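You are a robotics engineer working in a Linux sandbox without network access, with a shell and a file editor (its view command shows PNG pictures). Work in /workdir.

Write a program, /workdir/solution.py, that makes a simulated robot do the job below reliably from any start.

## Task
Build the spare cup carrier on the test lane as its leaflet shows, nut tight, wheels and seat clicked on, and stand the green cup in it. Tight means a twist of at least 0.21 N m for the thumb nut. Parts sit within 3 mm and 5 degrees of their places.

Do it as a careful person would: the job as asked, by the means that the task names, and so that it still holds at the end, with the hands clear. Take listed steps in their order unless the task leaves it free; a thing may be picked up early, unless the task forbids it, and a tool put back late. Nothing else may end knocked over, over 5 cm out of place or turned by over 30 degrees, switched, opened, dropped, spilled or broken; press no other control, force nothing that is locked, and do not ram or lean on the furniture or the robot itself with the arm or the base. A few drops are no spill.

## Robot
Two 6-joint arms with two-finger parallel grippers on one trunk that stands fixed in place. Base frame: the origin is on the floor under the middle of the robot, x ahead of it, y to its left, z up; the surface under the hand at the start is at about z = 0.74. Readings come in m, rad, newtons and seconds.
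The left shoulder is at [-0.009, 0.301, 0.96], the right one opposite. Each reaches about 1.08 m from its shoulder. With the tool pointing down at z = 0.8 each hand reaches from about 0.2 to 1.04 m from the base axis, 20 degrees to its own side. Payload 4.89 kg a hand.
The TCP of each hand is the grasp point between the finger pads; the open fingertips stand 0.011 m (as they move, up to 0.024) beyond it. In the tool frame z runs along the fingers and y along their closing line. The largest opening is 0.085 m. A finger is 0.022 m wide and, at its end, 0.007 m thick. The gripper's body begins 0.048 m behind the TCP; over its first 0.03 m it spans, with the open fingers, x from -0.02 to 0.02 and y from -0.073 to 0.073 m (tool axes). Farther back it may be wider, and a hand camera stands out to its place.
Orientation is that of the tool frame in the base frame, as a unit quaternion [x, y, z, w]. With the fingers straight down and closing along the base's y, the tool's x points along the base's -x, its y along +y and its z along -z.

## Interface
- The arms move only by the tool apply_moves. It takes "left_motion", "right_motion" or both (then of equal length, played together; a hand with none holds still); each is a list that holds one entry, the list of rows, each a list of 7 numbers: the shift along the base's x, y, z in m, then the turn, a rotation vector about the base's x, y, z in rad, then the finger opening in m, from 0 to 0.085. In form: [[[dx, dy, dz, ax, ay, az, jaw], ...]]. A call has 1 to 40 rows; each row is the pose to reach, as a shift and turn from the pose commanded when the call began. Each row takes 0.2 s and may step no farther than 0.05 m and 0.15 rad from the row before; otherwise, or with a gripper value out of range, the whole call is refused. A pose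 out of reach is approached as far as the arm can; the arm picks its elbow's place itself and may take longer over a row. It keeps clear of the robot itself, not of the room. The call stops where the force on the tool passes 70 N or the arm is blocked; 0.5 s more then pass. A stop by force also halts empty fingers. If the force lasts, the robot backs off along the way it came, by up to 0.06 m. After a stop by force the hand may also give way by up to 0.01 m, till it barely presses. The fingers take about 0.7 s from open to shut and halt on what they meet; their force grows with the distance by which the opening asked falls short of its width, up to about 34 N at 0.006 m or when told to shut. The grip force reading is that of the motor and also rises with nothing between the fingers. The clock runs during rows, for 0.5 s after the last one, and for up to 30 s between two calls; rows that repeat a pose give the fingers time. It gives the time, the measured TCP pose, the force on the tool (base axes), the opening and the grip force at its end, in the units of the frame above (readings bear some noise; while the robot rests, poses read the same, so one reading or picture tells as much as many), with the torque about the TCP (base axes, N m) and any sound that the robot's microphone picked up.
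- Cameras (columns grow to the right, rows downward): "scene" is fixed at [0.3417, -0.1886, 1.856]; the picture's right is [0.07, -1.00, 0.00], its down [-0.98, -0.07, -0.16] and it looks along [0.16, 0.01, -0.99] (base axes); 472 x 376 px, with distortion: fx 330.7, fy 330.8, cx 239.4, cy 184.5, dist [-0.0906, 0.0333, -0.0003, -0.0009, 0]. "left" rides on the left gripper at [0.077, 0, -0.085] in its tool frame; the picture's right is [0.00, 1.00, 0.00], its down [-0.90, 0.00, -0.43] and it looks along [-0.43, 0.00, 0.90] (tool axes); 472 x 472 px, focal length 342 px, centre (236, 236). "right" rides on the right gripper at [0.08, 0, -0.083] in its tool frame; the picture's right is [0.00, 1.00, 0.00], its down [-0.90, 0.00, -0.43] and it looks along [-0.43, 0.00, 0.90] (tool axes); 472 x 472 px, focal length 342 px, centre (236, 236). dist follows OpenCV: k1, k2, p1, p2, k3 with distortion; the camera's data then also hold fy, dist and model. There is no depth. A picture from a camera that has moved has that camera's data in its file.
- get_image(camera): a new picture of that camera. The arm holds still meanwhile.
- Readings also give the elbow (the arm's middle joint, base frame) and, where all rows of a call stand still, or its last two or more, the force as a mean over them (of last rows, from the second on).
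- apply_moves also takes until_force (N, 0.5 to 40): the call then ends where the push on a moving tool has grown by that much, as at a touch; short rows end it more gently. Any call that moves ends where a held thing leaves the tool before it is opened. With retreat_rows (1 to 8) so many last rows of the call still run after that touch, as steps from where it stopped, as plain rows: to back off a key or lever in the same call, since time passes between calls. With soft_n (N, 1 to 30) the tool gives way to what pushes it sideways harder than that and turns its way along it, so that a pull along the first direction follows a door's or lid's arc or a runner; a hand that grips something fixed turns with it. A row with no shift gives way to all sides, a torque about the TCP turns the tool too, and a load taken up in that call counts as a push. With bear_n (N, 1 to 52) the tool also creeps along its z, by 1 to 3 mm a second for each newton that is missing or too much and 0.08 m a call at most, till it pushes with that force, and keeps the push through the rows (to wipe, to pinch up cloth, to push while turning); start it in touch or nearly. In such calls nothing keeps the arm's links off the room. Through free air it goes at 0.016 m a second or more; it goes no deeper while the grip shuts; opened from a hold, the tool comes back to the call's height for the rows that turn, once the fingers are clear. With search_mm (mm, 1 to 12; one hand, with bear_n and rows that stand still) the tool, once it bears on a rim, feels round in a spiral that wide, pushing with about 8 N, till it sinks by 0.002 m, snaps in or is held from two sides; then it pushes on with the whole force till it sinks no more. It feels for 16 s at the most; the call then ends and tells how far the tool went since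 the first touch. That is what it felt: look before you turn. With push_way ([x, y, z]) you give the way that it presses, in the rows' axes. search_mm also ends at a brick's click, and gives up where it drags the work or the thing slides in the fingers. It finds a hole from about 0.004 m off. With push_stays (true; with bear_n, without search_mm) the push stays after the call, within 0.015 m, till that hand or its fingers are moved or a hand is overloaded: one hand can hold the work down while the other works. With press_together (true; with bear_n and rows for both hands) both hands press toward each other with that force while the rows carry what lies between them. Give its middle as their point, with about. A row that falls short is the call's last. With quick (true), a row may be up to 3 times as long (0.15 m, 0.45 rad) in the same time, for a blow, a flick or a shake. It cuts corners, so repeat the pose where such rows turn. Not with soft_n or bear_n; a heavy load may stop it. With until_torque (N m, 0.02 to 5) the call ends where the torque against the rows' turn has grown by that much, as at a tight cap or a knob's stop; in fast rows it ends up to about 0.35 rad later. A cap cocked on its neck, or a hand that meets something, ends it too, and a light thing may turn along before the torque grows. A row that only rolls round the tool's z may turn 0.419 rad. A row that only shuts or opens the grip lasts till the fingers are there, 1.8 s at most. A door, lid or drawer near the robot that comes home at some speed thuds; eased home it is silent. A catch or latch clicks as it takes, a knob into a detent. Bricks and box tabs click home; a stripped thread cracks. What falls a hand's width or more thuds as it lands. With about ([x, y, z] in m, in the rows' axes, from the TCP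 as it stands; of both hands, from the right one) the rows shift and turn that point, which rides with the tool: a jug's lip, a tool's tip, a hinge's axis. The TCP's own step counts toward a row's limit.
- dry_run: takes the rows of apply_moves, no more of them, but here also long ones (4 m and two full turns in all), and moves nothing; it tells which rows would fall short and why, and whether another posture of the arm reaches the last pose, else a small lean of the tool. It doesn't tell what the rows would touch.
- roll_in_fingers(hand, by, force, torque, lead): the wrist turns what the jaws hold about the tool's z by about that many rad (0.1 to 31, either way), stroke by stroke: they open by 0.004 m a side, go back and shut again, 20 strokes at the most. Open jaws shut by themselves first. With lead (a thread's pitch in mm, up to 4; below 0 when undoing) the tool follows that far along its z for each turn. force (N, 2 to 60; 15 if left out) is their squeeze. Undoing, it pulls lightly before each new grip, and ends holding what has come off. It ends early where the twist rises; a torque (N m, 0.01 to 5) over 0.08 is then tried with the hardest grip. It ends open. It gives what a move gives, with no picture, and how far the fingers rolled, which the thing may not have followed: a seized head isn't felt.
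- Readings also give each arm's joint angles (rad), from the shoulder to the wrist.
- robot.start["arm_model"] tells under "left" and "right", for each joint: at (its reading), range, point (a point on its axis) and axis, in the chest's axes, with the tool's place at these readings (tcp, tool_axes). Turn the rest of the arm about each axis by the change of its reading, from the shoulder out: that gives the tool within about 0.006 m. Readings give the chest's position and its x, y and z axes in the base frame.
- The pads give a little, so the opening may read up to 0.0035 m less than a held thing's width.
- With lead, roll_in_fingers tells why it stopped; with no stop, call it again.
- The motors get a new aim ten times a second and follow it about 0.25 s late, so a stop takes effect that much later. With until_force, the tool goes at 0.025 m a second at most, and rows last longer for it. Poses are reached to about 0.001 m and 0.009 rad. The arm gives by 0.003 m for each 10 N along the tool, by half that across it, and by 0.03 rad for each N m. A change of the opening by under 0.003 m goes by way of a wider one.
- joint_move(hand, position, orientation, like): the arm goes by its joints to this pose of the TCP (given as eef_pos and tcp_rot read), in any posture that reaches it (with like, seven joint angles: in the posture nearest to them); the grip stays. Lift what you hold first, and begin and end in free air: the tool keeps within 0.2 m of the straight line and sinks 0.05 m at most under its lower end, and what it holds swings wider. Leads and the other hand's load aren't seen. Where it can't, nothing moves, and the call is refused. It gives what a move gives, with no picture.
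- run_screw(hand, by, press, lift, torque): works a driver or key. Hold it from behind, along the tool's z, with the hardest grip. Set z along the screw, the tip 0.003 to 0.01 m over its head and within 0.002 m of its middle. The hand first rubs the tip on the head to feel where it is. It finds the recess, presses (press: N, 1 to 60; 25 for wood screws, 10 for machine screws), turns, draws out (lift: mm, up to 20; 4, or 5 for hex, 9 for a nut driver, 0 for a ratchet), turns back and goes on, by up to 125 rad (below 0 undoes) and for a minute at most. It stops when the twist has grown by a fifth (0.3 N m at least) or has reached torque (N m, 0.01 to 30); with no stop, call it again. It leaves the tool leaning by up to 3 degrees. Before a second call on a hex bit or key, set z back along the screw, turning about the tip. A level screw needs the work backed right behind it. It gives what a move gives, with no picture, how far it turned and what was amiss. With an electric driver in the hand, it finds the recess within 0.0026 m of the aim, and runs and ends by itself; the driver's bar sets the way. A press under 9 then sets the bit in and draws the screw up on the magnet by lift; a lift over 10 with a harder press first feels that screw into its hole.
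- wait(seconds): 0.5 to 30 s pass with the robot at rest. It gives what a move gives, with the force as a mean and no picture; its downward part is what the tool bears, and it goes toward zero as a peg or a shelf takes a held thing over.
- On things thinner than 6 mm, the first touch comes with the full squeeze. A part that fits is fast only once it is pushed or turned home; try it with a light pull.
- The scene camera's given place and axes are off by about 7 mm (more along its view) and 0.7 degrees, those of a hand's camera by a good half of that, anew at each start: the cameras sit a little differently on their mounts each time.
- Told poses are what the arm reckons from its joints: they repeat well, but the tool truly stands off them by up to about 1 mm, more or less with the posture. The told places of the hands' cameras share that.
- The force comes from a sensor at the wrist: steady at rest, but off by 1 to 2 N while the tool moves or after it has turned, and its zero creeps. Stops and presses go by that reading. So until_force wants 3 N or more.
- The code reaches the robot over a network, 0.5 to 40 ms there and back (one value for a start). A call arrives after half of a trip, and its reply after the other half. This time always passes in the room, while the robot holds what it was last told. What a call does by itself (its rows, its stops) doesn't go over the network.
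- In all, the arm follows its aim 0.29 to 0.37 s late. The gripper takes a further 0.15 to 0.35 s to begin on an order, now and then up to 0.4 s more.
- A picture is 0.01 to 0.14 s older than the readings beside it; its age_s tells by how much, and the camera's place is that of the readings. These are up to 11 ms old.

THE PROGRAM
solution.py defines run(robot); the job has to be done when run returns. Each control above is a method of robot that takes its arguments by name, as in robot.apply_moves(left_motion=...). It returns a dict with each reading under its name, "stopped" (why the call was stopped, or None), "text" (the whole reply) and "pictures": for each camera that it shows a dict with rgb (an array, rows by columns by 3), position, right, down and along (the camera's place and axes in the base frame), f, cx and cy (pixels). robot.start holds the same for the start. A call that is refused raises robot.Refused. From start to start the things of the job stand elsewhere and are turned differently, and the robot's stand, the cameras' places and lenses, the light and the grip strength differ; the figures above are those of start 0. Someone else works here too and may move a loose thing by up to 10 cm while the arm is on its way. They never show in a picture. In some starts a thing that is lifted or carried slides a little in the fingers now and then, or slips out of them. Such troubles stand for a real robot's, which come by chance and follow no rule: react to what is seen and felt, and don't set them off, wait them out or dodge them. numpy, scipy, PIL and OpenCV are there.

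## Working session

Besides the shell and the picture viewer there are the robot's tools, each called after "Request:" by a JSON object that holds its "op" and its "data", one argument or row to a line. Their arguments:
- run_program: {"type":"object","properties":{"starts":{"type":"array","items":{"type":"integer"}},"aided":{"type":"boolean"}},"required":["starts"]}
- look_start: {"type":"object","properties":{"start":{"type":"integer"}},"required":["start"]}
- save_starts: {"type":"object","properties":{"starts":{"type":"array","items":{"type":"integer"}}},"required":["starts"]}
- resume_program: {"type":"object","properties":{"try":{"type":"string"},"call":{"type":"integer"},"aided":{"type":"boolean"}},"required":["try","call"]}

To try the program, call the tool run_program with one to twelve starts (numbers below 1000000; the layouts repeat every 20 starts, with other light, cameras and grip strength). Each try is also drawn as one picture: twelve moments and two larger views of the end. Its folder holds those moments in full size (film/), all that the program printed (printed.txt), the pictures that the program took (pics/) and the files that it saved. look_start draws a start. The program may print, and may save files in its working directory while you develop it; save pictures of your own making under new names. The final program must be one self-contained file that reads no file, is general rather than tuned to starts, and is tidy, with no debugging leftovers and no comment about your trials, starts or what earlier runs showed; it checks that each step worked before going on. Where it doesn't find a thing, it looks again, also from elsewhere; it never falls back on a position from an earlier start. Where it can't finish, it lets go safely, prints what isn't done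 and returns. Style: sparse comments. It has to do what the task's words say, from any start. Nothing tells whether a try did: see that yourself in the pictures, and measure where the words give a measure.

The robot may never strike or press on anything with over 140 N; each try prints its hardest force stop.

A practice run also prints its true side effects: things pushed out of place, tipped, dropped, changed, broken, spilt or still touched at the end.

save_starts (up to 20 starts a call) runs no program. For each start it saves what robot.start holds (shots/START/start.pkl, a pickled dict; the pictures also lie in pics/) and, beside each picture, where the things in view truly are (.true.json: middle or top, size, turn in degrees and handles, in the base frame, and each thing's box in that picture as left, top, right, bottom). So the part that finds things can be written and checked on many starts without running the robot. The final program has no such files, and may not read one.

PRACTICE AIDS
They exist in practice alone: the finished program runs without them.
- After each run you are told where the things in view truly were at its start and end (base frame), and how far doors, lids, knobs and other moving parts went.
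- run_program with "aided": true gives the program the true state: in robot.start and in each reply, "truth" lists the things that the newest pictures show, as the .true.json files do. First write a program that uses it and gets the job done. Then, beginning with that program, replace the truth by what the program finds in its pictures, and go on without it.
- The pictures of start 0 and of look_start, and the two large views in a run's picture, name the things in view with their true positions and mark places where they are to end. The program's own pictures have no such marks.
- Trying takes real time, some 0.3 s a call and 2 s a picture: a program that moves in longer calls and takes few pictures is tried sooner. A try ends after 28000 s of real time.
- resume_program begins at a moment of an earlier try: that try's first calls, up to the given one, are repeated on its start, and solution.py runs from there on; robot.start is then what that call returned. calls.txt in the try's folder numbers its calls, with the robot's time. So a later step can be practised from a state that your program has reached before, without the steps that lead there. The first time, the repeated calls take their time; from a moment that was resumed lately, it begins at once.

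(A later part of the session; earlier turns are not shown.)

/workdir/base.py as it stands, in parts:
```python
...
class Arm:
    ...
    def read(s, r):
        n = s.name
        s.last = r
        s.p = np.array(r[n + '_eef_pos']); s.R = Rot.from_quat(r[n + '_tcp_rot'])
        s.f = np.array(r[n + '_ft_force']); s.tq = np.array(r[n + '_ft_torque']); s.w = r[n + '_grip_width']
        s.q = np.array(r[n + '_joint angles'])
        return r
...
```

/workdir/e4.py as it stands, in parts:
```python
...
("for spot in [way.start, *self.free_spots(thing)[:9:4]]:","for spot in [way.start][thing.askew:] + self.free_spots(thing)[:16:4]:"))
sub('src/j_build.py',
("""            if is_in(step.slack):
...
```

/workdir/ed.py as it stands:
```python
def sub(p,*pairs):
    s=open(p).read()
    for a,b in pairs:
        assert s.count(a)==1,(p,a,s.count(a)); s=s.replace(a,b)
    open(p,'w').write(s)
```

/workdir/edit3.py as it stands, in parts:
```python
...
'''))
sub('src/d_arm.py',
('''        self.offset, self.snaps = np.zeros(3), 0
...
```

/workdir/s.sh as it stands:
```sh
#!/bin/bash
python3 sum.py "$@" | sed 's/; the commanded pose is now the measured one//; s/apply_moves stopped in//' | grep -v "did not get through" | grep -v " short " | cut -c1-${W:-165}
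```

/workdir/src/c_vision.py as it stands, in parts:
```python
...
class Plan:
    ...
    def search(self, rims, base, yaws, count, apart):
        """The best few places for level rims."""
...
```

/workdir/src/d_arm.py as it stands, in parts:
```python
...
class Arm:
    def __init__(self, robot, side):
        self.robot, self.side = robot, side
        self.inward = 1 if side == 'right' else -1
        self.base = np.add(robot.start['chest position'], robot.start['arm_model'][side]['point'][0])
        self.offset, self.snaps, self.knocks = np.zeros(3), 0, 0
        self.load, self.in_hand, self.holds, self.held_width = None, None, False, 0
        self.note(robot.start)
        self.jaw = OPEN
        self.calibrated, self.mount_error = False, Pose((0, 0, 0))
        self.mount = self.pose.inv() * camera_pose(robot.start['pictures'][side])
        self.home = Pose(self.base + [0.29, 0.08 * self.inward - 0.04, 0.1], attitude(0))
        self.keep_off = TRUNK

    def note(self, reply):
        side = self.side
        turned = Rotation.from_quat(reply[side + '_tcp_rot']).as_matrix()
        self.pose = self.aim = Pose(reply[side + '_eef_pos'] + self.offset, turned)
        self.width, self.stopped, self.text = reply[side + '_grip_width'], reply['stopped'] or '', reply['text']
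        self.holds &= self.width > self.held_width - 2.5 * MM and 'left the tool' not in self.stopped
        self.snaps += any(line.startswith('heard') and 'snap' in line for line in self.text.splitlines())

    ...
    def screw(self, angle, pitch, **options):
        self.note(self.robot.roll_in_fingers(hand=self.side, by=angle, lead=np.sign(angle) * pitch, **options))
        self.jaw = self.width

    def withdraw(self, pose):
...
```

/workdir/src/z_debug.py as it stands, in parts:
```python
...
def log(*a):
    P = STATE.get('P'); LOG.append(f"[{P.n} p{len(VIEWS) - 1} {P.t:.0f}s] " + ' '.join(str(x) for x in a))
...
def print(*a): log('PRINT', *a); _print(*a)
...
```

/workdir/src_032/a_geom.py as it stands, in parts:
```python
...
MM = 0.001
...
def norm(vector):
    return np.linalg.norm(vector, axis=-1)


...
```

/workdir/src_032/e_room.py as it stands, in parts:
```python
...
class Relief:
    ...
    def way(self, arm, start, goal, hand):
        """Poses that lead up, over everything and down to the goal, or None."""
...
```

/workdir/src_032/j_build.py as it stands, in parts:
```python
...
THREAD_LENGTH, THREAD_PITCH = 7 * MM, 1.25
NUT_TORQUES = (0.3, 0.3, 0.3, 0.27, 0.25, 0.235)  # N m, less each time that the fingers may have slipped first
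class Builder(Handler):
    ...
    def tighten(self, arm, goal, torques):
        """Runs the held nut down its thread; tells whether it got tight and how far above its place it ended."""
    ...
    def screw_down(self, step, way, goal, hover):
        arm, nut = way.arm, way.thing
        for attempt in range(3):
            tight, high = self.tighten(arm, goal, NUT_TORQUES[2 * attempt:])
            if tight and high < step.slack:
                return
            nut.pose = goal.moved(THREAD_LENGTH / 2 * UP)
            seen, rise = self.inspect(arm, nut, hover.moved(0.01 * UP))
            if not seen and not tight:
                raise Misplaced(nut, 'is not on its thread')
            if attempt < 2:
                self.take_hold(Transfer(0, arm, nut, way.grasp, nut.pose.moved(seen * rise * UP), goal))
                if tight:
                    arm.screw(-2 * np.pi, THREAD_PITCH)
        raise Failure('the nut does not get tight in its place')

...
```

Request:
{"op": "run_program", "data": {
  "starts": [37,38,39,52,53,54],
  "aided": true
}}

```text
start 37: the program ran to its end; ended at 883 s after 422 calls; force stops 0; side effects: none; picture: runs/033_start37/film.png
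truly, at the start (base frame, m): belt clamp middle [0.588, -0.495, 0.761], turned 82.0 degrees; carrier sled middle [0.68, 0.242, 0.761], turned 127.0 degrees; drum seal middle [0.867, 0.026, 0.752], turned -98.0 degrees; carrier drum middle [0.861, 0.198, 0.759], turned -99.0 degrees; ballast weight middle [0.67, -0.245, 0.751], turned 153.0 degrees; sensor slug middle [0.627, -0.27, 0.753], turned 106.0 degrees; ballast weight middle [0.534, -0.131, 0.751], turned -119.0 degrees; sensor slug middle [0.724, -0.444, 0.753], turned -80.0 degrees; test cup middle [0.821, -0.462, 0.793], turned -2.0 degrees; guide wheel middle [0.477, -0.173, 0.747], turned -15.0 degrees; guide wheel middle [0.73, -0.286, 0.747], turned -54.0 degrees; guide wheel middle [0.688, -0.389, 0.747], turned 177.0 degrees; guide wheel middle [0.586, -0.264, 0.747], turned -22.0 degrees; thumb nut middle [0.867, -0.123, 0.747], turned 38.0 degrees; cup seat middle [0.85, -0.27, 0.754], turned -6.0 degrees; seal rest middle [0.867, 0.026, 0.745], turned -98.0 degrees
truly, at the end (base frame, m): belt clamp middle [0.731, -0.09, 0.775], turned 90.0 degrees; carrier sled middle [0.731, -0.09, 0.785], turned 90.0 degrees; carrier drum middle [0.731, -0.09, 0.795], turned -90.0 degrees; ballast weight middle [0.731, -0.123, 0.791], turned 156.0 degrees; test cup middle [0.73, -0.088, 0.872], turned 26.0 degrees; guide wheel middle [0.781, -0.03, 0.779], turned 0.0 degrees; guide wheel middle [0.782, -0.15, 0.779], turned -46.0 degrees; guide wheel middle [0.682, -0.151, 0.779], turned -161.0 degrees; guide wheel middle [0.681, -0.031, 0.779], turned -7.0 degrees; thumb nut middle [0.731, -0.09, 0.801], turned 6.0 degrees; cup seat middle [0.731, -0.09, 0.823], turned 9.0 degrees
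the weight is not where it was seen
the carrier is built and the cup stands in it
calls 422 sim 883 cpu 122 MB 662

start 38: the program ran to its end; ended at 884 s after 427 calls; force stops 0; side effects: none; picture: runs/033_start38/film.png
truly, at the start (base frame, m): belt clamp middle [0.551, -0.509, 0.761], turned 141.0 degrees; carrier sled middle [0.538, 0.195, 0.761], turned 77.0 degrees; drum seal middle [0.76, -0.032, 0.752], turned -80.0 degrees; carrier drum middle [0.724, 0.185, 0.759], turned -57.0 degrees; ballast weight middle [0.47, -0.441, 0.751], turned -12.0 degrees; sensor slug middle [0.68, -0.419, 0.753], turned 133.0 degrees; ballast weight middle [0.609, -0.285, 0.751], turned 119.0 degrees; sensor slug middle [0.75, -0.392, 0.753], turned -146.0 degrees; test cup middle [0.785, -0.47, 0.793], turned -100.0 degrees; guide wheel middle [0.728, -0.337, 0.747], turned 87.0 degrees; guide wheel middle [0.577, -0.389, 0.747], turned -131.0 degrees; guide wheel middle [0.452, -0.201, 0.747], turned -52.0 degrees; guide wheel middle [0.377, -0.177, 0.747], turned 142.0 degrees; thumb nut middle [0.668, -0.354, 0.747], turned 125.0 degrees; cup seat middle [0.759, -0.217, 0.754], turned 99.0 degrees; seal rest middle [0.76, -0.032, 0.745], turned -80.0 degrees
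truly, at the end (base frame, m): carrier sled middle [0.633, -0.089, 0.785], turned 90.0 degrees; drum seal middle [0.633, -0.09, 0.774], turned 148.0 degrees; carrier drum middle [0.633, -0.089, 0.795], turned -90.0 degrees; test cup middle [0.634, -0.09, 0.872], turned -69.0 degrees; guide wheel middle [0.683, -0.149, 0.779], turned 102.0 degrees; guide wheel middle [0.583, -0.15, 0.779], turned -110.0 degrees; guide wheel middle [0.683, -0.029, 0.779], turned -45.0 degrees; guide wheel middle [0.583, -0.03, 0.779], turned 149.0 degrees; cup seat middle [0.633, -0.089, 0.823], turned 114.0 degrees; orange valve cap middle [0.562, 0.42, 0.756], turned 90.0 degrees; yellow valve cap middle [0.562, 0.48, 0.756], turned 90.0 degrees; red valve cap middle [0.562, 0.54, 0.756], turned 90.0 degrees
the weight is not where it was seen
the carrier is built and the cup stands in it
calls 427 sim 884 cpu 117 MB 664

start 39: the program ran to its end; ended at 826 s after 292 calls; force stops 0; side effects: none; picture: runs/033_start39/film.png
truly, at the start (base frame, m): belt clamp middle [0.647, -0.382, 0.761], turned -179.0 degrees; carrier sled middle [0.626, 0.059, 0.761], turned 7.0 degrees; drum seal middle [0.781, -0.059, 0.752], turned -90.0 degrees; carrier drum middle [0.727, 0.207, 0.759], turned 178.0 degrees; ballast weight middle [0.543, -0.17, 0.751], turned -171.0 degrees; sensor slug middle [0.498, -0.179, 0.753], turned -96.0 degrees; ballast weight middle [0.529, -0.378, 0.751], turned -11.0 degrees; sensor slug middle [0.41, -0.442, 0.753], turned 52.0 degrees; test cup middle [0.738, -0.525, 0.793], turned 45.0 degrees; guide wheel middle [0.603, -0.431, 0.747], turned 45.0 degrees; guide wheel middle [0.806, -0.414, 0.747], turned 74.0 degrees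; guide wheel middle [0.555, -0.457, 0.747], turned -82.0 degrees; guide wheel middle [0.534, -0.563, 0.747], turned -148.0 degrees; thumb nut middle [0.534, -0.3, 0.747], turned -54.0 degrees; cup seat middle [0.765, -0.246, 0.754], turned 85.0 degrees; seal rest middle [0.781, -0.059, 0.745], turned -90.0 degrees
truly, at the end (base frame, m): belt clamp middle [0.632, -0.139, 0.775], turned -90.0 degrees; carrier sled middle [0.632, -0.139, 0.785], turned -89.0 degrees; carrier drum middle [0.632, -0.139, 0.795], turned 91.0 degrees; ballast weight middle [0.543, -0.17, 0.751], turned -171.0 degrees; sensor slug middle [0.498, -0.179, 0.753], turned -96.0 degrees; ballast weight middle [0.529, -0.378, 0.751], turned -11.0 degrees; sensor slug middle [0.41, -0.442, 0.753], turned 52.0 degrees; test cup middle [0.738, -0.525, 0.793], turned 45.0 degrees; guide wheel middle [0.583, -0.2, 0.779], turned 69.0 degrees; guide wheel middle [0.581, -0.08, 0.779], turned 105.0 degrees; guide wheel middle [0.681, -0.078, 0.779], turned -43.0 degrees; guide wheel middle [0.683, -0.198, 0.779], turned -102.0 degrees; thumb nut middle [0.632, -0.139, 0.801], turned -58.0 degrees; cup seat middle [0.765, -0.246, 0.754], turned 85.0 degrees; orange valve cap middle [0.562, 0.37, 0.756], turned 90.0 degrees; yellow valve cap middle [0.562, 0.43, 0.756], turned 90.0 degrees
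stopped: the nut does not get tight in its place
not done: nut, weight, weight, slug, slug, seat, cup
calls 292 sim 826 cpu 94 MB 664

start 52: the program ran to its end; ended at 818 s after 289 calls; force stops 0; side effects: none; picture: runs/033_start52/film.png
truly, at the start (base frame, m): belt clamp middle [0.631, -0.395, 0.761], turned 98.0 degrees; carrier sled middle [0.65, 0.196, 0.761], turned 81.0 degrees; drum seal middle [0.807, 0.025, 0.752], turned -86.0 degrees; carrier drum middle [0.813, 0.305, 0.759], turned 108.0 degrees; ballast weight middle [0.6, -0.302, 0.751], turned 77.0 degrees; sensor slug middle [0.637, -0.516, 0.753], turned 39.0 degrees; ballast weight middle [0.548, -0.189, 0.751], turned 94.0 degrees; sensor slug middle [0.687, -0.406, 0.753], turned -153.0 degrees; test cup middle [0.869, -0.477, 0.793], turned 132.0 degrees; guide wheel middle [0.523, -0.068, 0.747], turned -68.0 degrees; guide wheel middle [0.69, -0.325, 0.747], turned 24.0 degrees; guide wheel middle [0.493, -0.266, 0.747], turned 126.0 degrees; guide wheel middle [0.436, -0.372, 0.747], turned -102.0 degrees; thumb nut middle [0.391, -0.431, 0.747], turned 12.0 degrees; cup seat middle [0.805, -0.23, 0.754], turned 107.0 degrees; seal rest middle [0.807, 0.025, 0.745], turned -86.0 degrees
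truly, at the end (base frame, m): belt clamp middle [0.682, -0.089, 0.775], turned 90.0 degrees; carrier sled middle [0.682, -0.09, 0.785], turned 91.0 degrees; carrier drum middle [0.682, -0.089, 0.795], turned 91.0 degrees; ballast weight middle [0.6, -0.302, 0.751], turned 77.0 degrees; sensor slug middle [0.637, -0.516, 0.753], turned 39.0 degrees; ballast weight middle [0.548, -0.189, 0.751], turned 94.0 degrees; sensor slug middle [0.687, -0.406, 0.753], turned -153.0 degrees; test cup middle [0.869, -0.477, 0.793], turned 132.0 degrees; guide wheel middle [0.631, -0.03, 0.779], turned -68.0 degrees; guide wheel middle [0.731, -0.029, 0.779], turned 46.0 degrees; guide wheel middle [0.633, -0.15, 0.779], turned 134.0 degrees; guide wheel middle [0.733, -0.149, 0.779], turned -79.0 degrees; thumb nut middle [0.682, -0.09, 0.801], turned 39.0 degrees; cup seat middle [0.805, -0.23, 0.754], turned 107.0 degrees; orange valve cap middle [0.612, 0.42, 0.756], turned 90.0 degrees; yellow valve cap middle [0.612, 0.48, 0.756], turned 90.0 degrees
stopped: the nut does not get tight in its place
not done: nut, weight, weight, slug, slug, seat, cup
calls 289 sim 818 cpu 92 MB 664

start 53: the program ran to its end; ended at 908 s after 420 calls; force stops 0; side effects: none; picture: runs/033_start53/film.png
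truly, at the start (base frame, m): belt clamp middle [0.528, -0.304, 0.761], turned 178.0 degrees; carrier sled middle [0.468, 0.005, 0.761], turned -86.0 degrees; drum seal middle [0.822, -0.104, 0.752], turned -98.0 degrees; carrier drum middle [0.719, 0.15, 0.759], turned -22.0 degrees; ballast weight middle [0.506, -0.127, 0.751], turned 54.0 degrees; sensor slug middle [0.604, -0.149, 0.753], turned -111.0 degrees; ballast weight middle [0.448, -0.54, 0.751], turned 45.0 degrees; sensor slug middle [0.568, -0.208, 0.753], turned -38.0 degrees; test cup middle [0.931, -0.493, 0.793], turned -2.0 degrees; guide wheel middle [0.635, -0.48, 0.747], turned -104.0 degrees; guide wheel middle [0.599, -0.589, 0.747], turned -85.0 degrees; guide wheel middle [0.562, -0.25, 0.747], turned -150.0 degrees; guide wheel middle [0.494, -0.235, 0.747], turned 59.0 degrees; thumb nut middle [0.568, -0.081, 0.747], turned 144.0 degrees; cup seat middle [0.709, -0.358, 0.754], turned 127.0 degrees
truly, at the end (base frame, m): belt clamp middle [0.682, -0.14, 0.775], turned -89.0 degrees; carrier sled middle [0.682, -0.14, 0.785], turned -88.0 degrees; drum seal middle [0.681, -0.141, 0.774], turned -106.0 degrees; carrier drum middle [0.682, -0.139, 0.795], turned -88.0 degrees; test cup middle [0.682, -0.139, 0.872], turned 29.0 degrees; guide wheel middle [0.633, -0.201, 0.779], turned -71.0 degrees; guide wheel middle [0.733, -0.198, 0.779], turned -45.0 degrees; guide wheel middle [0.63, -0.081, 0.779], turned -133.0 degrees; guide wheel middle [0.73, -0.079, 0.779], turned 84.0 degrees; cup seat middle [0.682, -0.139, 0.823], turned 150.0 degrees; orange valve cap middle [0.612, 0.37, 0.756], turned 90.0 degrees
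the clamp is not where it was seen
the carrier is built and the cup stands in it
calls 420 sim 908 cpu 193 MB 664

start 54: the program ran to its end; ended at 932 s after 452 calls; force stops 0; side effects: none; picture: runs/033_start54/film.png
truly, at the start (base frame, m): belt clamp middle [0.518, -0.271, 0.761], turned -10.0 degrees; carrier sled middle [0.537, 0.15, 0.761], turned 65.0 degrees; drum seal middle [0.769, 0.027, 0.752], turned -100.0 degrees; carrier drum middle [0.739, 0.198, 0.759], turned -155.0 degrees; ballast weight middle [0.904, -0.353, 0.751], turned 86.0 degrees; sensor slug middle [0.43, -0.076, 0.753], turned -63.0 degrees; ballast weight middle [0.513, -0.328, 0.751], turned 124.0 degrees; sensor slug middle [0.64, -0.545, 0.753], turned -79.0 degrees; test cup middle [0.678, -0.371, 0.793], turned 81.0 degrees; guide wheel middle [0.76, -0.352, 0.747], turned -165.0 degrees; guide wheel middle [0.545, -0.09, 0.747], turned -128.0 degrees; guide wheel middle [0.649, -0.289, 0.747], turned -3.0 degrees; guide wheel middle [0.598, -0.378, 0.747], turned -62.0 degrees; thumb nut middle [0.56, -0.471, 0.747], turned -105.0 degrees; cup seat middle [0.768, -0.195, 0.754], turned 87.0 degrees; seal rest middle [0.769, 0.027, 0.745], turned -100.0 degrees
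truly, at the end (base frame, m): belt clamp middle [0.632, -0.089, 0.776], turned 92.0 degrees; carrier sled middle [0.632, -0.088, 0.785], turned 92.0 degrees; carrier drum middle [0.632, -0.089, 0.795], turned -89.0 degrees; test cup middle [0.632, -0.089, 0.872], turned 102.0 degrees; guide wheel middle [0.584, -0.15, 0.779], turned -140.0 degrees; guide wheel middle [0.58, -0.03, 0.779], turned -118.0 degrees; guide wheel middle [0.68, -0.027, 0.779], turned 20.0 degrees; guide wheel middle [0.684, -0.147, 0.779], turned -41.0 degrees; cup seat middle [0.632, -0.089, 0.823], turned 102.0 degrees; orange valve cap middle [0.562, 0.42, 0.756], turned 90.0 degrees; yellow valve cap middle [0.562, 0.48, 0.756], turned 90.0 degrees; red valve cap middle [0.562, 0.54, 0.756], turned 90.0 degrees
the right arm did not get through (stopped in row 16 (right hand): the held thing left the tool; the commanded pose is now the measured one)
the carrier is built and the cup stands in it
calls 452 sim 932 cpu 126 MB 660
```

```bash
cd /workdir; for s in 39 52; do echo == $s; sed -n '/STEP nut/,$p' runs/033_start$s/log.txt | cut -c1-260; done; for s in 37 38 53 54; do echo == $s; grep ' roll ' runs/033_start$s/log.txt | cut -c1-260; done
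```

```text
== 39
[235 p82 427s] STEP nut
[239 p84 433s]   measure sled [0.56 0.64] rise -0.2 d [-0.05 -0.03  0.  ] rot [-0.02  0.02 -0.22] lane [ 1.74  0.55 24.5 ] -1.1
[239 p84 433s] pick nut left lean 0 cost 0.00 [ 534. -299.  740.]
[243 p86 440s]   measure nut [0.49] rise -0.3 d [0.81 0.92 0.  ] rot [-0.  0. -0.] lane [-159.53   96.55    0.43] 
[245 p87 441s]   measure nut [0.52 0.49] rise -0.5 d [ 0.3  -0.14  0.  ] rot [-0.  0. -0.] lane [-159.67   96.25    0.43] 
[251 p88 450s]   hold nut 0.73 d [-0.03  0.17  0.  ] rot [ 0.14  0.05 -0.  ] w 28.0/28.0 true [ 0.5 -0.5  0.4] tilt 0
[253 p88 455s]   lower gap 0.8 touch true [-0.2 -0.9 -0.2] tilt 0
[254 p88 522s]    roll 18.326 0.825 None
[255 p88 586s]    roll 15.708 0.8229 None
[256 p88 622s]    !! roll_in_fingers the twist at the wrist rose to the torque asked for
[256 p88 622s]    roll 3.962 0.8232 the twist at the wrist rose to the torque asked for
[259 p89 625s]    TRUTH nut  [ 632. -139.  801.] tilt 0 off [-0.2 -1.1 -3.5] in tool [ 675. -144.  858.]
[261 p90 628s]   measure nut [0.87 0.25] rise -1.2 d [ 0.32 -0.58  0.  ] rot [ 0. -0. -0.] lane [ 1.22  0.19 57.5 ] 
[261 p90 628s] pick nut left lean 0 cost 0.00 [ 632. -138.  797.]
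[263 p91 630s]   measure nut [0.87] rise -0.0 d [ 0.03 -0.07  0.  ] rot [0. 0. 0.] lane [ 1.15  0.16 56.26] 
[265 p92 633s]   measure nut [0.89 0.43] rise -1.0 d [-0.28  0.17  0.  ] rot [ 0.  0. -0.] lane [ 1.33  0.44 56.26] 
[269 p92 684s]    roll -6.283 0.8242 None
[270 p92 713s]    !! roll_in_fingers the twist at the wrist rose to the torque asked for
[270 p92 713s]    roll 4.8 0.8236 the twist at the wrist rose to the torque asked for
[276 p94 722s]   measure nut [0.88 0.2 ] rise -1.0 d [-0.06 -0.57  0.  ] rot [-0.01  0.    0.  ] lane [ 1.23  0.56 57.5 ] 
[276 p94 722s] pick nut left lean 0 cost 0.00 [ 632. -138.  797.]
[278 p95 724s]   measure nut [0.85] rise -0.0 d [0.16 0.19 0.  ] rot [-0.  0. -0.] lane [ 1.42  0.41 56.48] 
[280 p96 727s]   measure nut [0.86 0.51] rise -1.2 d [-0.35 -0.    0.  ] rot [ 0.  0. -0.] lane [ 1.42  0.76 56.48] 
[284 p96 777s]    roll -6.283 0.825 None
[285 p96 815s]    !! roll_in_fingers the twist at the wrist rose to the torque asked for
[285 p96 815s]    roll 6.231 0.8239 the twist at the wrist rose to the torque asked for
[290 p98 821s]   measure nut [0.86 0.38] rise -1.2 d [-0.15 -0.43  0.  ] rot [ 0. -0. -0.] lane [ 1.36  0.65 57.5 ] 
[290 p98 821s] PRINT stopped: the nut does not get tight in its place
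[292 p98 826s] PRINT not done: nut, weight, weight, slug, slug, seat, cup
== 52
[232 p81 418s] STEP nut
[237 p83 428s]   measure sled [0.61 0.57] rise -0.3 d [-1.25  1.17  0.  ] rot [ 0.   -0.    0.01] lane [ 0.68  1.3  24.5 ] 0.0
[237 p83 428s] pick nut right lean 0 cost 0.00 [ 391. -431.  740.]
[241 p85 434s]   measure nut [0.66] rise -0.1 d [0.32 0.06 0.  ] rot [ 0. -0.  0.] lane [-339.16  292.74    0.83] 
[243 p86 437s]   measure nut [0.62 0.6 ] rise -0.8 d [-0.35  0.08  0.  ] rot [-0. -0. -0.] lane [-339.08  293.09    0.83] 
[249 p87 449s]   hold nut 0.69 d [ 0.  -0.1 -0. ] rot [-0.15 -0.01  0.  ] w 27.1/27.1 true [ 1.1 -0.4  0.1] tilt 0
[251 p87 453s]   lower gap 1.1 touch true [ 0.5 -0.5  0.1] tilt 0
[252 p87 518s]    roll 18.326 0.8264 None
[253 p87 581s]    roll 15.708 0.8247 None
[254 p87 617s]    !! roll_in_fingers the twist at the wrist rose to the torque asked for
[254 p87 617s]    roll 4.067 0.8244 the twist at the wrist rose to the torque asked for
[257 p88 620s]    TRUTH nut  [682. -91. 801.] tilt 0 off [ 1.  -1.7 -3.5] in tool [725. -75. 863.]
[259 p89 622s]   measure nut [0.86 0.24] rise -1.2 d [ 0.94 -1.21  0.  ] rot [ 0.  0. -0.] lane [-0.47  0.34 57.5 ] 
[259 p89 622s] pick nut right lean 0 cost 0.00 [682. -91. 797.]
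[261 p90 624s]   measure nut [0.86] rise -0.1 d [ 0.05 -0.18  0.  ] rot [-0.  0.  0.] lane [-0.65  0.29 56.31] 
[263 p91 626s]   measure nut [0.88 0.4 ] rise -1.2 d [-0.34  0.12  0.  ] rot [-0.    0.01  0.  ] lane [-0.53  0.63 56.31] 
[267 p91 676s]    roll -6.283 0.8258 None
[268 p91 713s]    !! roll_in_fingers the twist at the wrist rose to the torque asked for
[268 p91 713s]    roll 6.231 0.8251 the twist at the wrist rose to the torque asked for
[271 p92 716s]    TRUTH nut  [682. -90. 801.] tilt 0 off [ 1.  -0.7 -3.5] in tool [725. -76. 862.]
[273 p93 718s]   measure nut [0.85 0.22] rise -0.9 d [ 0.77 -0.31  0.  ] rot [ 0.  0. -0.] lane [ 0.43  0.51 57.5 ] 
[273 p93 718s] pick nut right lean 0 cost 0.00 [682. -90. 797.]
[275 p94 719s]   measure nut [0.86] rise -0.1 d [ 0.15 -0.08  0.  ] rot [-0.  0.  0.] lane [ 0.35  0.36 56.59] 
[277 p95 721s]   measure nut [0.88 0.4 ] rise -1.3 d [-0.25 -0.29  0.  ] rot [-0.    0.01  0.  ] lane [ 0.06  0.61 56.59] 
[281 p95 771s]    roll -6.283 0.8261 None
[282 p95 808s]    !! roll_in_fingers the twist at the wrist rose to the torque asked for
[282 p95 808s]    roll 5.969 0.8251 the twist at the wrist rose to the torque asked for
[287 p97 813s]   measure nut [0.88 0.38] rise -1.3 d [ 0.54 -0.62  0.  ] rot [-0.  0. -0.] lane [ 0.12  0.73 57.5 ] 
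[287 p97 813s] PRINT stopped: the nut does not get tight in its place
[289 p97 818s] PRINT not done: nut, weight, weight, slug, slug, seat, cup
== 37
[252 p86 526s]    roll 18.326 0.8259 None
[253 p86 588s]    roll 15.708 0.8235 None
[254 p86 624s]    roll 4.433 0.823 the twist at the wrist rose to the torque asked for
== 38
[254 p87 515s]    roll 18.326 0.8254 None
[255 p87 578s]    roll 15.708 0.823 None
[256 p87 614s]    roll 3.979 0.8224 the twist at the wrist rose to the torque asked for
== 53
[272 p96 589s]    roll 18.326 0.8249 None
[273 p96 654s]    roll 15.708 0.8223 None
[274 p96 698s]    roll 3.997 0.822 the twist at the wrist rose to the torque asked for
== 54
[298 p99 585s]    roll 18.326 0.8271 None
[299 p99 650s]    roll 15.708 0.8248 None
[300 p99 686s]    roll 3.997 0.8245 the twist at the wrist rose to the torque asked for
```

```bash
cd /workdir; cat > edit4.py <<'EOF'
from ed import *
sub('src/d_arm.py',
('''        self.note(self.robot.roll_in_fingers(hand=self.side, by=angle, lead=np.sign(angle) * pitch, **options))
        self.jaw = self.width
''','''        reply = self.robot.roll_in_fingers(hand=self.side, by=angle, lead=np.sign(angle) * pitch, **options)
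        self.note(reply)
        self.jaw = self.width
        self.advance += reply['fingers rolled'] / (2 * np.pi) * pitch * MM
'''),
('''        self.offset, self.snaps, self.knocks = np.zeros(3), 0, 0
''','''        self.offset, self.snaps, self.knocks, self.advance = np.zeros(3), 0, 0, 0
'''))
sub('src/j_build.py',
('''        arm, nut = way.arm, way.thing
        for attempt in range(3):
            tight, high = self.tighten(arm, goal, NUT_TORQUES[2 * attempt:])
            if tight and high < step.slack:
                return
''','''        arm, nut = way.arm, way.thing
        arm.advance = 0
        for attempt in range(3):
            tight, high = self.tighten(arm, goal, NUT_TORQUES[2 * attempt:])
            # The fingers creep up the nut as they turn it, so the turns count as much as the hand's height.
            if tight and (high + max(THREAD_LENGTH - arm.advance, 0)) / 2 < step.slack:
                return
'''))
EOF
python3 edit4.py; ./build.sh
cat > t45.py <<'EOF'
import glob,re,collections,numpy as np
G=collections.defaultdict(list)
for f in sorted(glob.glob('runs/0[23]*/log.txt')):
    if int(f[5:8])<20: continue
    L=open(f).read().split('\n'); kind=None; phase=None
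    if any('DROP' in l for l in L): continue
    for l in L:
        if m:=re.search(r'STEP (\w+)',l): kind=m[1]; phase='holder'; n=0
        if 'pick' in l: phase='pick'
        if 'SHIFT' in l: phase='shift'
        if m:=re.search(r'hold (\w+) ([-\d.]+) d \[(.*?)\]',l): G['hold score',m[1]].append(float(m[2])); G['hold d',m[1]].append(np.linalg.norm(np.array(m[3].split(),float)))
        if m:=re.search(r'lower gap ([-\d.]+)',l): G['gap',kind].append(float(m[1])); phase='sits'
        if m:=re.search(r'PRESS (\d+).*gap ([-\d.]+)',l): G['press'+m[1],kind].append(float(m[2]))
        if m:=re.search(r'measure (\w+) \[(.*?)\] rise ([-\d.]+) d \[(.*?)\]',l):
            sc=np.array(m[2].split(),float); d=np.linalg.norm(np.array(m[4].split(),float))
            G[phase+' score'+(str(len(sc)) if phase=='pick' else ''),m[1]].append(sc[-1] if phase=='pick' else sc.max())
            if phase=='sits': G['sits rise',m[1]].append(float(m[3])); G['sits d',m[1]].append(d)
for k in sorted(G):
    v=np.sort(G[k]); print(*k,len(v),v[:4].round(2),round(np.median(v),2),v[-4:].round(2))
EOF
python3 t45.py
```

```text
2137 solution.pyTraceback (most recent call last):
  File "/workdir/t45.py", line 18, in <module>
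    for k in sorted(G):
             ~~~~~~^^^
TypeError: '<' not supported between instances of 'NoneType' and 'str'
```

```bash
cd /workdir; sed -i 's/for k in sorted(G):/for k in sorted(G,key=str):/' t45.py; python3 t45.py
```

```text
gap clamp 23 [-0.6 -0.1 -0.   0.2] 0.6 [7.1 7.2 7.3 7.4]
gap cup 13 [-0.7 -0.7 -0.6 -0.6] -0.3 [-0.1 -0.   2.3  3.4]
gap drum 19 [-0.6  0.1  0.1  0.2] 0.4 [0.8 1.6 2.8 4.9]
gap nut 47 [-6.6 -6.6 -6.6 -6.5] 0.1 [1.5 2.3 3.1 4.8]
gap seal 19 [-6.7 -0.7  1.4  2. ] 2.9 [3.6 4.  4.  4. ]
gap seat 13 [-0.7 -0.5 -0.5 -0.4] -0.3 [-0.2  0.1  0.3  3.3]
gap sled 22 [-0.4 -0.3 -0.3 -0.3] -0.1 [0.1 0.2 0.3 2.5]
gap slug 27 [-1.8 -0.2 -0.1 -0.1] 0.2 [0.6 0.6 6.2 6.3]
gap weight 36 [-3.5 -3.2 -1.8 -0.3] 0.1 [ 0.5  0.5  2.3 13.9]
gap wheel 118 [-7.7 -7.5 -7.1 -7. ] 0.25 [12.  12.1 12.9 13.1]
gap None 11 [-1.8 -0.3 -0.3 -0.1] -0.1 [0.  0.2 0.4 0.6]
hold d clamp 22 [0.21 0.21 0.3  0.4 ] 1.0 [1.81 1.97 2.13 2.77]
hold d cup 16 [0.95 1.26 1.29 1.83] 2.8 [3.22 3.51 3.86 4.29]
hold d drum 19 [0.06 0.14 0.14 0.16] 0.42 [0.86 1.1  7.63 7.77]
hold d nut 51 [0.   0.01 0.04 0.06] 0.67 [1.2  1.25 1.29 1.62]
hold d seal 19 [0.3  0.48 0.48 0.65] 1.18 [ 3.09  4.34  6.59 13.36]
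hold d seat 13 [1.05 1.1  1.17 1.22] 1.33 [1.86 1.88 1.98 2.09]
hold d sled 22 [0.16 0.24 0.3  0.39] 0.83 [1.34 1.37 1.63 1.74]
hold d slug 32 [0.06 0.07 0.24 0.32] 0.85 [1.65 2.26 2.35 4.89]
hold d weight 36 [0.03 0.04 0.11 0.11] 0.69 [1.54 2.84 3.38 3.72]
hold d wheel 118 [0.02 0.03 0.03 0.04] 0.73 [ 4.08  6.88  7.17 15.39]
hold score clamp 22 [0.61 0.63 0.63 0.65] 0.7 [0.74 0.76 0.76 0.81]
hold score cup 16 [0.52 0.53 0.55 0.56] 0.6 [0.66 0.66 0.72 0.74]
hold score drum 19 [0.55 0.55 0.55 0.57] 0.63 [0.67 0.68 0.68 0.7 ]
hold score nut 51 [0.27 0.36 0.37 0.43] 0.61 [0.69 0.69 0.71 0.73]
hold score seal 19 [0.45 0.47 0.51 0.54] 0.67 [0.8  0.82 0.83 0.83]
hold score seat 13 [0.56 0.62 0.63 0.64] 0.71 [0.73 0.73 0.73 0.74]
hold score sled 22 [0.43 0.48 0.51 0.51] 0.55 [0.58 0.58 0.6  0.61]
hold score slug 32 [0.13 0.19 0.2  0.21] 0.44 [0.6  0.6  0.62 0.7 ]
hold score weight 36 [0.35 0.45 0.45 0.55] 0.63 [0.74 0.74 0.75 0.76]
hold score wheel 118 [0.15 0.17 0.18 0.19] 0.55 [0.8  0.82 0.85 0.86]
holder score clamp 51 [0.42 0.5  0.5  0.5 ] 0.67 [0.76 0.77 0.77 0.84]
holder score drum 40 [0.51 0.56 0.57 0.57] 0.63 [0.68 0.69 0.69 0.69]
holder score lane 23 [0.68 0.68 0.68 0.69] 0.74 [0.76 0.77 0.77 0.77]
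holder score seat 13 [0.47 0.47 0.48 0.5 ] 0.55 [0.58 0.58 0.58 0.6 ]
holder score sled 141 [0.45 0.45 0.47 0.47] 0.59 [0.72 0.74 0.75 0.76]
pick score1 clamp 28 [0.2  0.22 0.49 0.51] 0.62 [0.7  0.72 0.73 0.75]
pick score1 cup 16 [0.56 0.59 0.59 0.61] 0.7 [0.82 0.83 0.83 0.85]
pick score1 drum 24 [0.48 0.52 0.57 0.6 ] 0.68 [0.72 0.72 0.74 0.74]
pick score1 nut 53 [0.02 0.26 0.28 0.49] 0.82 [0.91 0.92 0.92 0.92]
pick score1 seal 20 [0.6  0.64 0.7  0.72] 0.74 [0.81 0.81 0.84 0.85]
pick score1 seat 13 [0.47 0.53 0.56 0.58] 0.63 [0.67 0.68 0.68 0.7 ]
pick score1 sled 23 [0.5  0.5  0.52 0.53] 0.58 [0.65 0.65 0.66 0.66]
pick score1 slug 32 [0.4  0.45 0.48 0.48] 0.67 [0.8  0.81 0.81 0.85]
pick score1 weight 41 [0.09 0.28 0.55 0.63] 0.78 [0.9  0.92 0.92 0.93]
pick score1 wheel 102 [0.39 0.46 0.47 0.5 ] 0.71 [0.8  0.8  0.81 0.84]
pick score2 clamp 29 [0.02 0.08 0.35 0.48] 0.65 [0.7  0.71 0.71 0.71]
pick score2 cup 16 [0.36 0.39 0.46 0.49] 0.61 [0.66 0.67 0.68 0.71]
pick score2 drum 24 [0.52 0.54 0.55 0.56] 0.64 [0.69 0.69 0.7  0.73]
pick score2 lane 1 [0.77] 0.77 [0.77]
pick score2 nut 56 [0.   0.2  0.22 0.26] 0.52 [0.68 0.68 0.71 0.75]
pick score2 seal 20 [0.59 0.6  0.62 0.67] 0.75 [0.79 0.79 0.81 0.83]
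pick score2 seat 13 [0.46 0.47 0.53 0.56] 0.65 [0.7  0.71 0.72 0.76]
pick score2 sled 39 [0.45 0.49 0.5  0.51] 0.56 [0.63 0.63 0.66 0.67]
pick score2 slug 32 [0.33 0.38 0.39 0.41] 0.54 [0.63 0.63 0.65 0.71]
pick score2 weight 40 [0.01 0.06 0.42 0.42] 0.61 [0.74 0.75 0.77 0.78]
pick score2 wheel 101 [0.   0.02 0.21 0.29] 0.51 [0.67 0.72 0.73 0.74]
press12 clamp 10 [-1.1 -0.6 -0.1 -0.1] 0.0 [0.1 0.1 0.4 2.7]
press12 drum 1 [4.2] 4.2 [4.2]
press12 nut 3 [-6.9 -6.6  0. ] -6.6 [-6.9 -6.6  0. ]
press12 slug 2 [-1.3 -0.1] -0.7 [-1.3 -0.1]
press12 weight 1 [-0.1] -0.1 [-0.1]
press12 wheel 45 [-5.  -4.  -2.8 -1.8] 0.0 [0.3 0.3 0.4 0.9]
press20 wheel 20 [-14.6  -8.9  -4.9  -4. ] -1.85 [-1.  -0.5 -0.2 -0.2]
press32 wheel 20 [-14.9  -9.8  -4.9  -4.5] -2.6 [-1.3 -1.1 -0.3 -0.2]
sits d clamp 22 [0.14 0.16 0.32 0.4 ] 0.59 [0.9  0.97 0.99 1.  ]
sits d cup 14 [0.05 0.3  0.55 0.59] 0.91 [1.41 1.77 2.04 2.25]
sits d drum 19 [0.17 0.23 0.27 0.29] 0.47 [0.89 0.94 0.96 3.07]
sits d lane 1 [0.23] 0.23 [0.23]
sits d nut 5 [0.66 0.98 1.08 1.11] 1.08 [0.98 1.08 1.11 1.53]
sits d seal 19 [0.15 0.41 0.47 0.55] 0.77 [1.36 1.94 2.4  2.53]
sits d sled 53 [0.02 0.1  0.12 0.17] 0.68 [2.35 2.46 2.65 4.4 ]
sits d slug 29 [0.1  0.18 0.28 0.33] 0.71 [2.4  3.78 4.15 5.33]
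sits d weight 28 [0.14 0.16 0.26 0.51] 1.09 [1.76 1.8  1.82 1.88]
sits rise clamp 22 [-2.  -1.9 -1.6 -1.6] -1.15 [-1.  -0.8 -0.7 -0.7]
sits rise cup 14 [1.3 1.4 1.5 1.5] 1.75 [2.  2.1 2.2 3.2]
sits rise drum 19 [-0.7 -0.6 -0.6 -0.6] -0.3 [0.4 0.6 0.9 1.4]
sits rise lane 1 [-0.1] -0.1 [-0.1]
sits rise nut 5 [-1.2 -1.2 -1.1 -1.1] -1.1 [-1.2 -1.1 -1.1 -1. ]
sits rise seal 19 [-1.2 -1.  -0.9 -0.8] -0.6 [0.5 0.7 1.  1.1]
sits rise sled 53 [-0.9 -0.8 -0.7 -0.6] -0.3 [0.2 0.2 0.2 0.7]
sits rise slug 29 [-0.3 -0.2 -0.2 -0.2] 0.0 [0.3 0.3 0.3 0.4]
sits rise weight 28 [-0.5 -0.5 -0.4 -0.3] -0.1 [0.1 0.1 0.2 0.2]
sits score clamp 22 [0.6  0.61 0.61 0.63] 0.67 [0.7  0.71 0.73 0.76]
sits score cup 14 [0.63 0.64 0.68 0.69] 0.7 [0.74 0.74 0.74 0.79]
sits score drum 19 [0.53 0.53 0.54 0.54] 0.62 [0.64 0.64 0.66 0.67]
sits score lane 1 [0.79] 0.79 [0.79]
sits score nut 5 [0.63 0.86 0.87 0.87] 0.87 [0.86 0.87 0.87 0.88]
sits score seal 19 [0.66 0.69 0.73 0.73] 0.8 [0.86 0.86 0.88 0.91]
sits score sled 53 [0.26 0.47 0.48 0.49] 0.59 [0.68 0.7  0.7  0.79]
sits score slug 29 [-0.    0.02  0.06  0.15] 0.76 [0.8  0.81 0.81 0.82]
sits score weight 28 [0.58 0.6  0.62 0.63] 0.72 [0.83 0.84 0.84 0.86]
```

```bash
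cd /workdir; cat sum.py; W=200 ./s.sh 033_start54; W=200 ./s.sh 033_start53
```

```text
import sys,re,glob
for d in sorted(sum([glob.glob('/workdir/runs/'+a+'*') for a in sys.argv[1:]],[]),key=lambda d:(len(d),d)):
    try: L=open(d+'/log.txt').read().split('\n')
    except FileNotFoundError: print(d,'no log'); continue
    print('==',d.split('/')[-1],sum('STEP' in l for l in L),'steps',sum('PRESS 12' in l for l in L),'searches'); step=''; pend=None
    for i,l in enumerate(L):
        if 'STEP' in l: step=l.split()[-1]; continue
        show=any(k in l for k in ('PRINT','TRUTH','short','Error','Trouble','FOUND','SHIFT','DROP')) and 'is built' not in l
        if '!!' in l and 'snap' not in l and 'torque asked' not in l: show=True
        m=re.search(r'lower gap (\S+) (\w+)',l)
        if m and (abs(float(m[1]))>2.4 or m[2]=='free') and not any('PRESS' in x for x in L[i+1:i+4]): show=True
        m=re.search(r'PRESS (\d+).* gap (\S+) (\d+)s',l)
        if m and (abs(float(m[2]))>2 or m[1]!='12' or int(m[3])>12): show=True
        m=re.search(r'hold \w+ (\S+) d \[(.*?)\] rot \[(.*?)\]',l)
        if m and (float(m[1])<0.25 or max(abs(float(x)) for x in m[2].split())>1.6 or max(abs(float(x)) for x in m[3].split())>2.5): show=True
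        m=re.search(r'measure \w+ \[(.*?)\] rise (\S+) d \[(.*?)\]',l)
        if m and (min(map(float,m[1].split()))<0.27 or abs(float(m[2]))>3 or max(abs(float(x)) for x in m[3].split())>3): show=True
        if show: print(' ',step,re.sub(r'\s+',' ',l).replace('[ ','[').replace(' ]',']')[:170])
== 033_start54 15 steps 3 searches
  wheel [184 p64 327s] !!  row 16 (right hand): the held thing left the tool
  wheel [187 p65 330s] TRUTH wheel [617. -251. 747.] tilt 0 off [34.2 -102.6 -31.4] in tool [679. -230. 917.]
  wheel [195 p69 350s] FOUND wheel [617. -251. 747.] tilt 0 cpu 8
  nut [263 p90 457s] SHIFT nut [583. -390. 740.] tilt 0 -> 0
  nut [303 p100 689s] TRUTH wheel [580. -31. 779.] tilt 0 off [-4.3 -2.6 0.6] in tool [678. -76. 904.]
  nut [303 p100 689s] TRUTH wheel [680. -28. 779.] tilt 0 off [-5.1 3.1 0.6] in tool [678. -76. 904.]
  slug [397 p130 854s] PRESS 12 4 d [-4.66 -0.96 6.15] gap -1.3 19s true [0. -2. -2.7] tilt 2 F [0. -3. 1.2]
  slug [403 p131 861s] TRUTH wheel [680. -27. 779.] tilt 0 off [-5.1 4.1 0.6] in tool [624. -86. 857.]
  cup [434 p142 903s] measure cup [0.85] rise 3.3 d [-0.1 -0.53 0.] rot [0.03 -0.04 0.01] lane [-281.68 -46.17 0.4] 
  cup [442 p144 916s] hold cup 0.61 d [0.45 3.12 -0.39] rot [-0.13 -0.08 0.01] w 4.4/4.4 true [-0.5 0. 0.5] tilt 0
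== 033_start53 15 steps 1 searches
  clamp [63 p31 153s] TRUTH clamp [578. -330. 761.] tilt 0 off [49.1 -26.1 0.] in tool [529. -304. 785.]
  clamp [63 p31 153s] measure clamp [0.7 0.02] rise -0.1 d [-0.13 0. 0.] rot [0. 0.01 -0.01] lane [-163.34 154.56 0.1] 87.8
  clamp [63 p31 153s] PRINT the clamp is not where it was seen
  clamp [66 p32 156s] TRUTH clamp unknown [578. -330. 761.] tilt 0 off in tool [572. -306. 920.]
  clamp [74 p36 199s] FOUND clamp [580. -330. 761.] tilt 0 cpu 80
  seal [224 p81 460s] lower gap 3.0 touch true [-2.2 -0.8 -0.2] tilt 1
  nut [279 p98 702s] measure sled [0.26 0.19] rise -0.2 d [1.86 -1.89 0.] rot [-0.01 -0.01 0.45] lane [-2.03 -1.4 24.5] -0.2
  weight [284 p100 710s] measure clamp [0.56 0.21] rise -0.6 d [0.98 -0.95 0.] rot [0. 0. 0.08] lane [-0.17 -0.66 14.4] -0.1
  cup [410 p140 892s] hold cup 0.66 d [1.43 1.94 -0.23] rot [-0.4 -0.2 0.02] w 4.8/4.8 true [0. 0.6 -0.4] tilt 1
```

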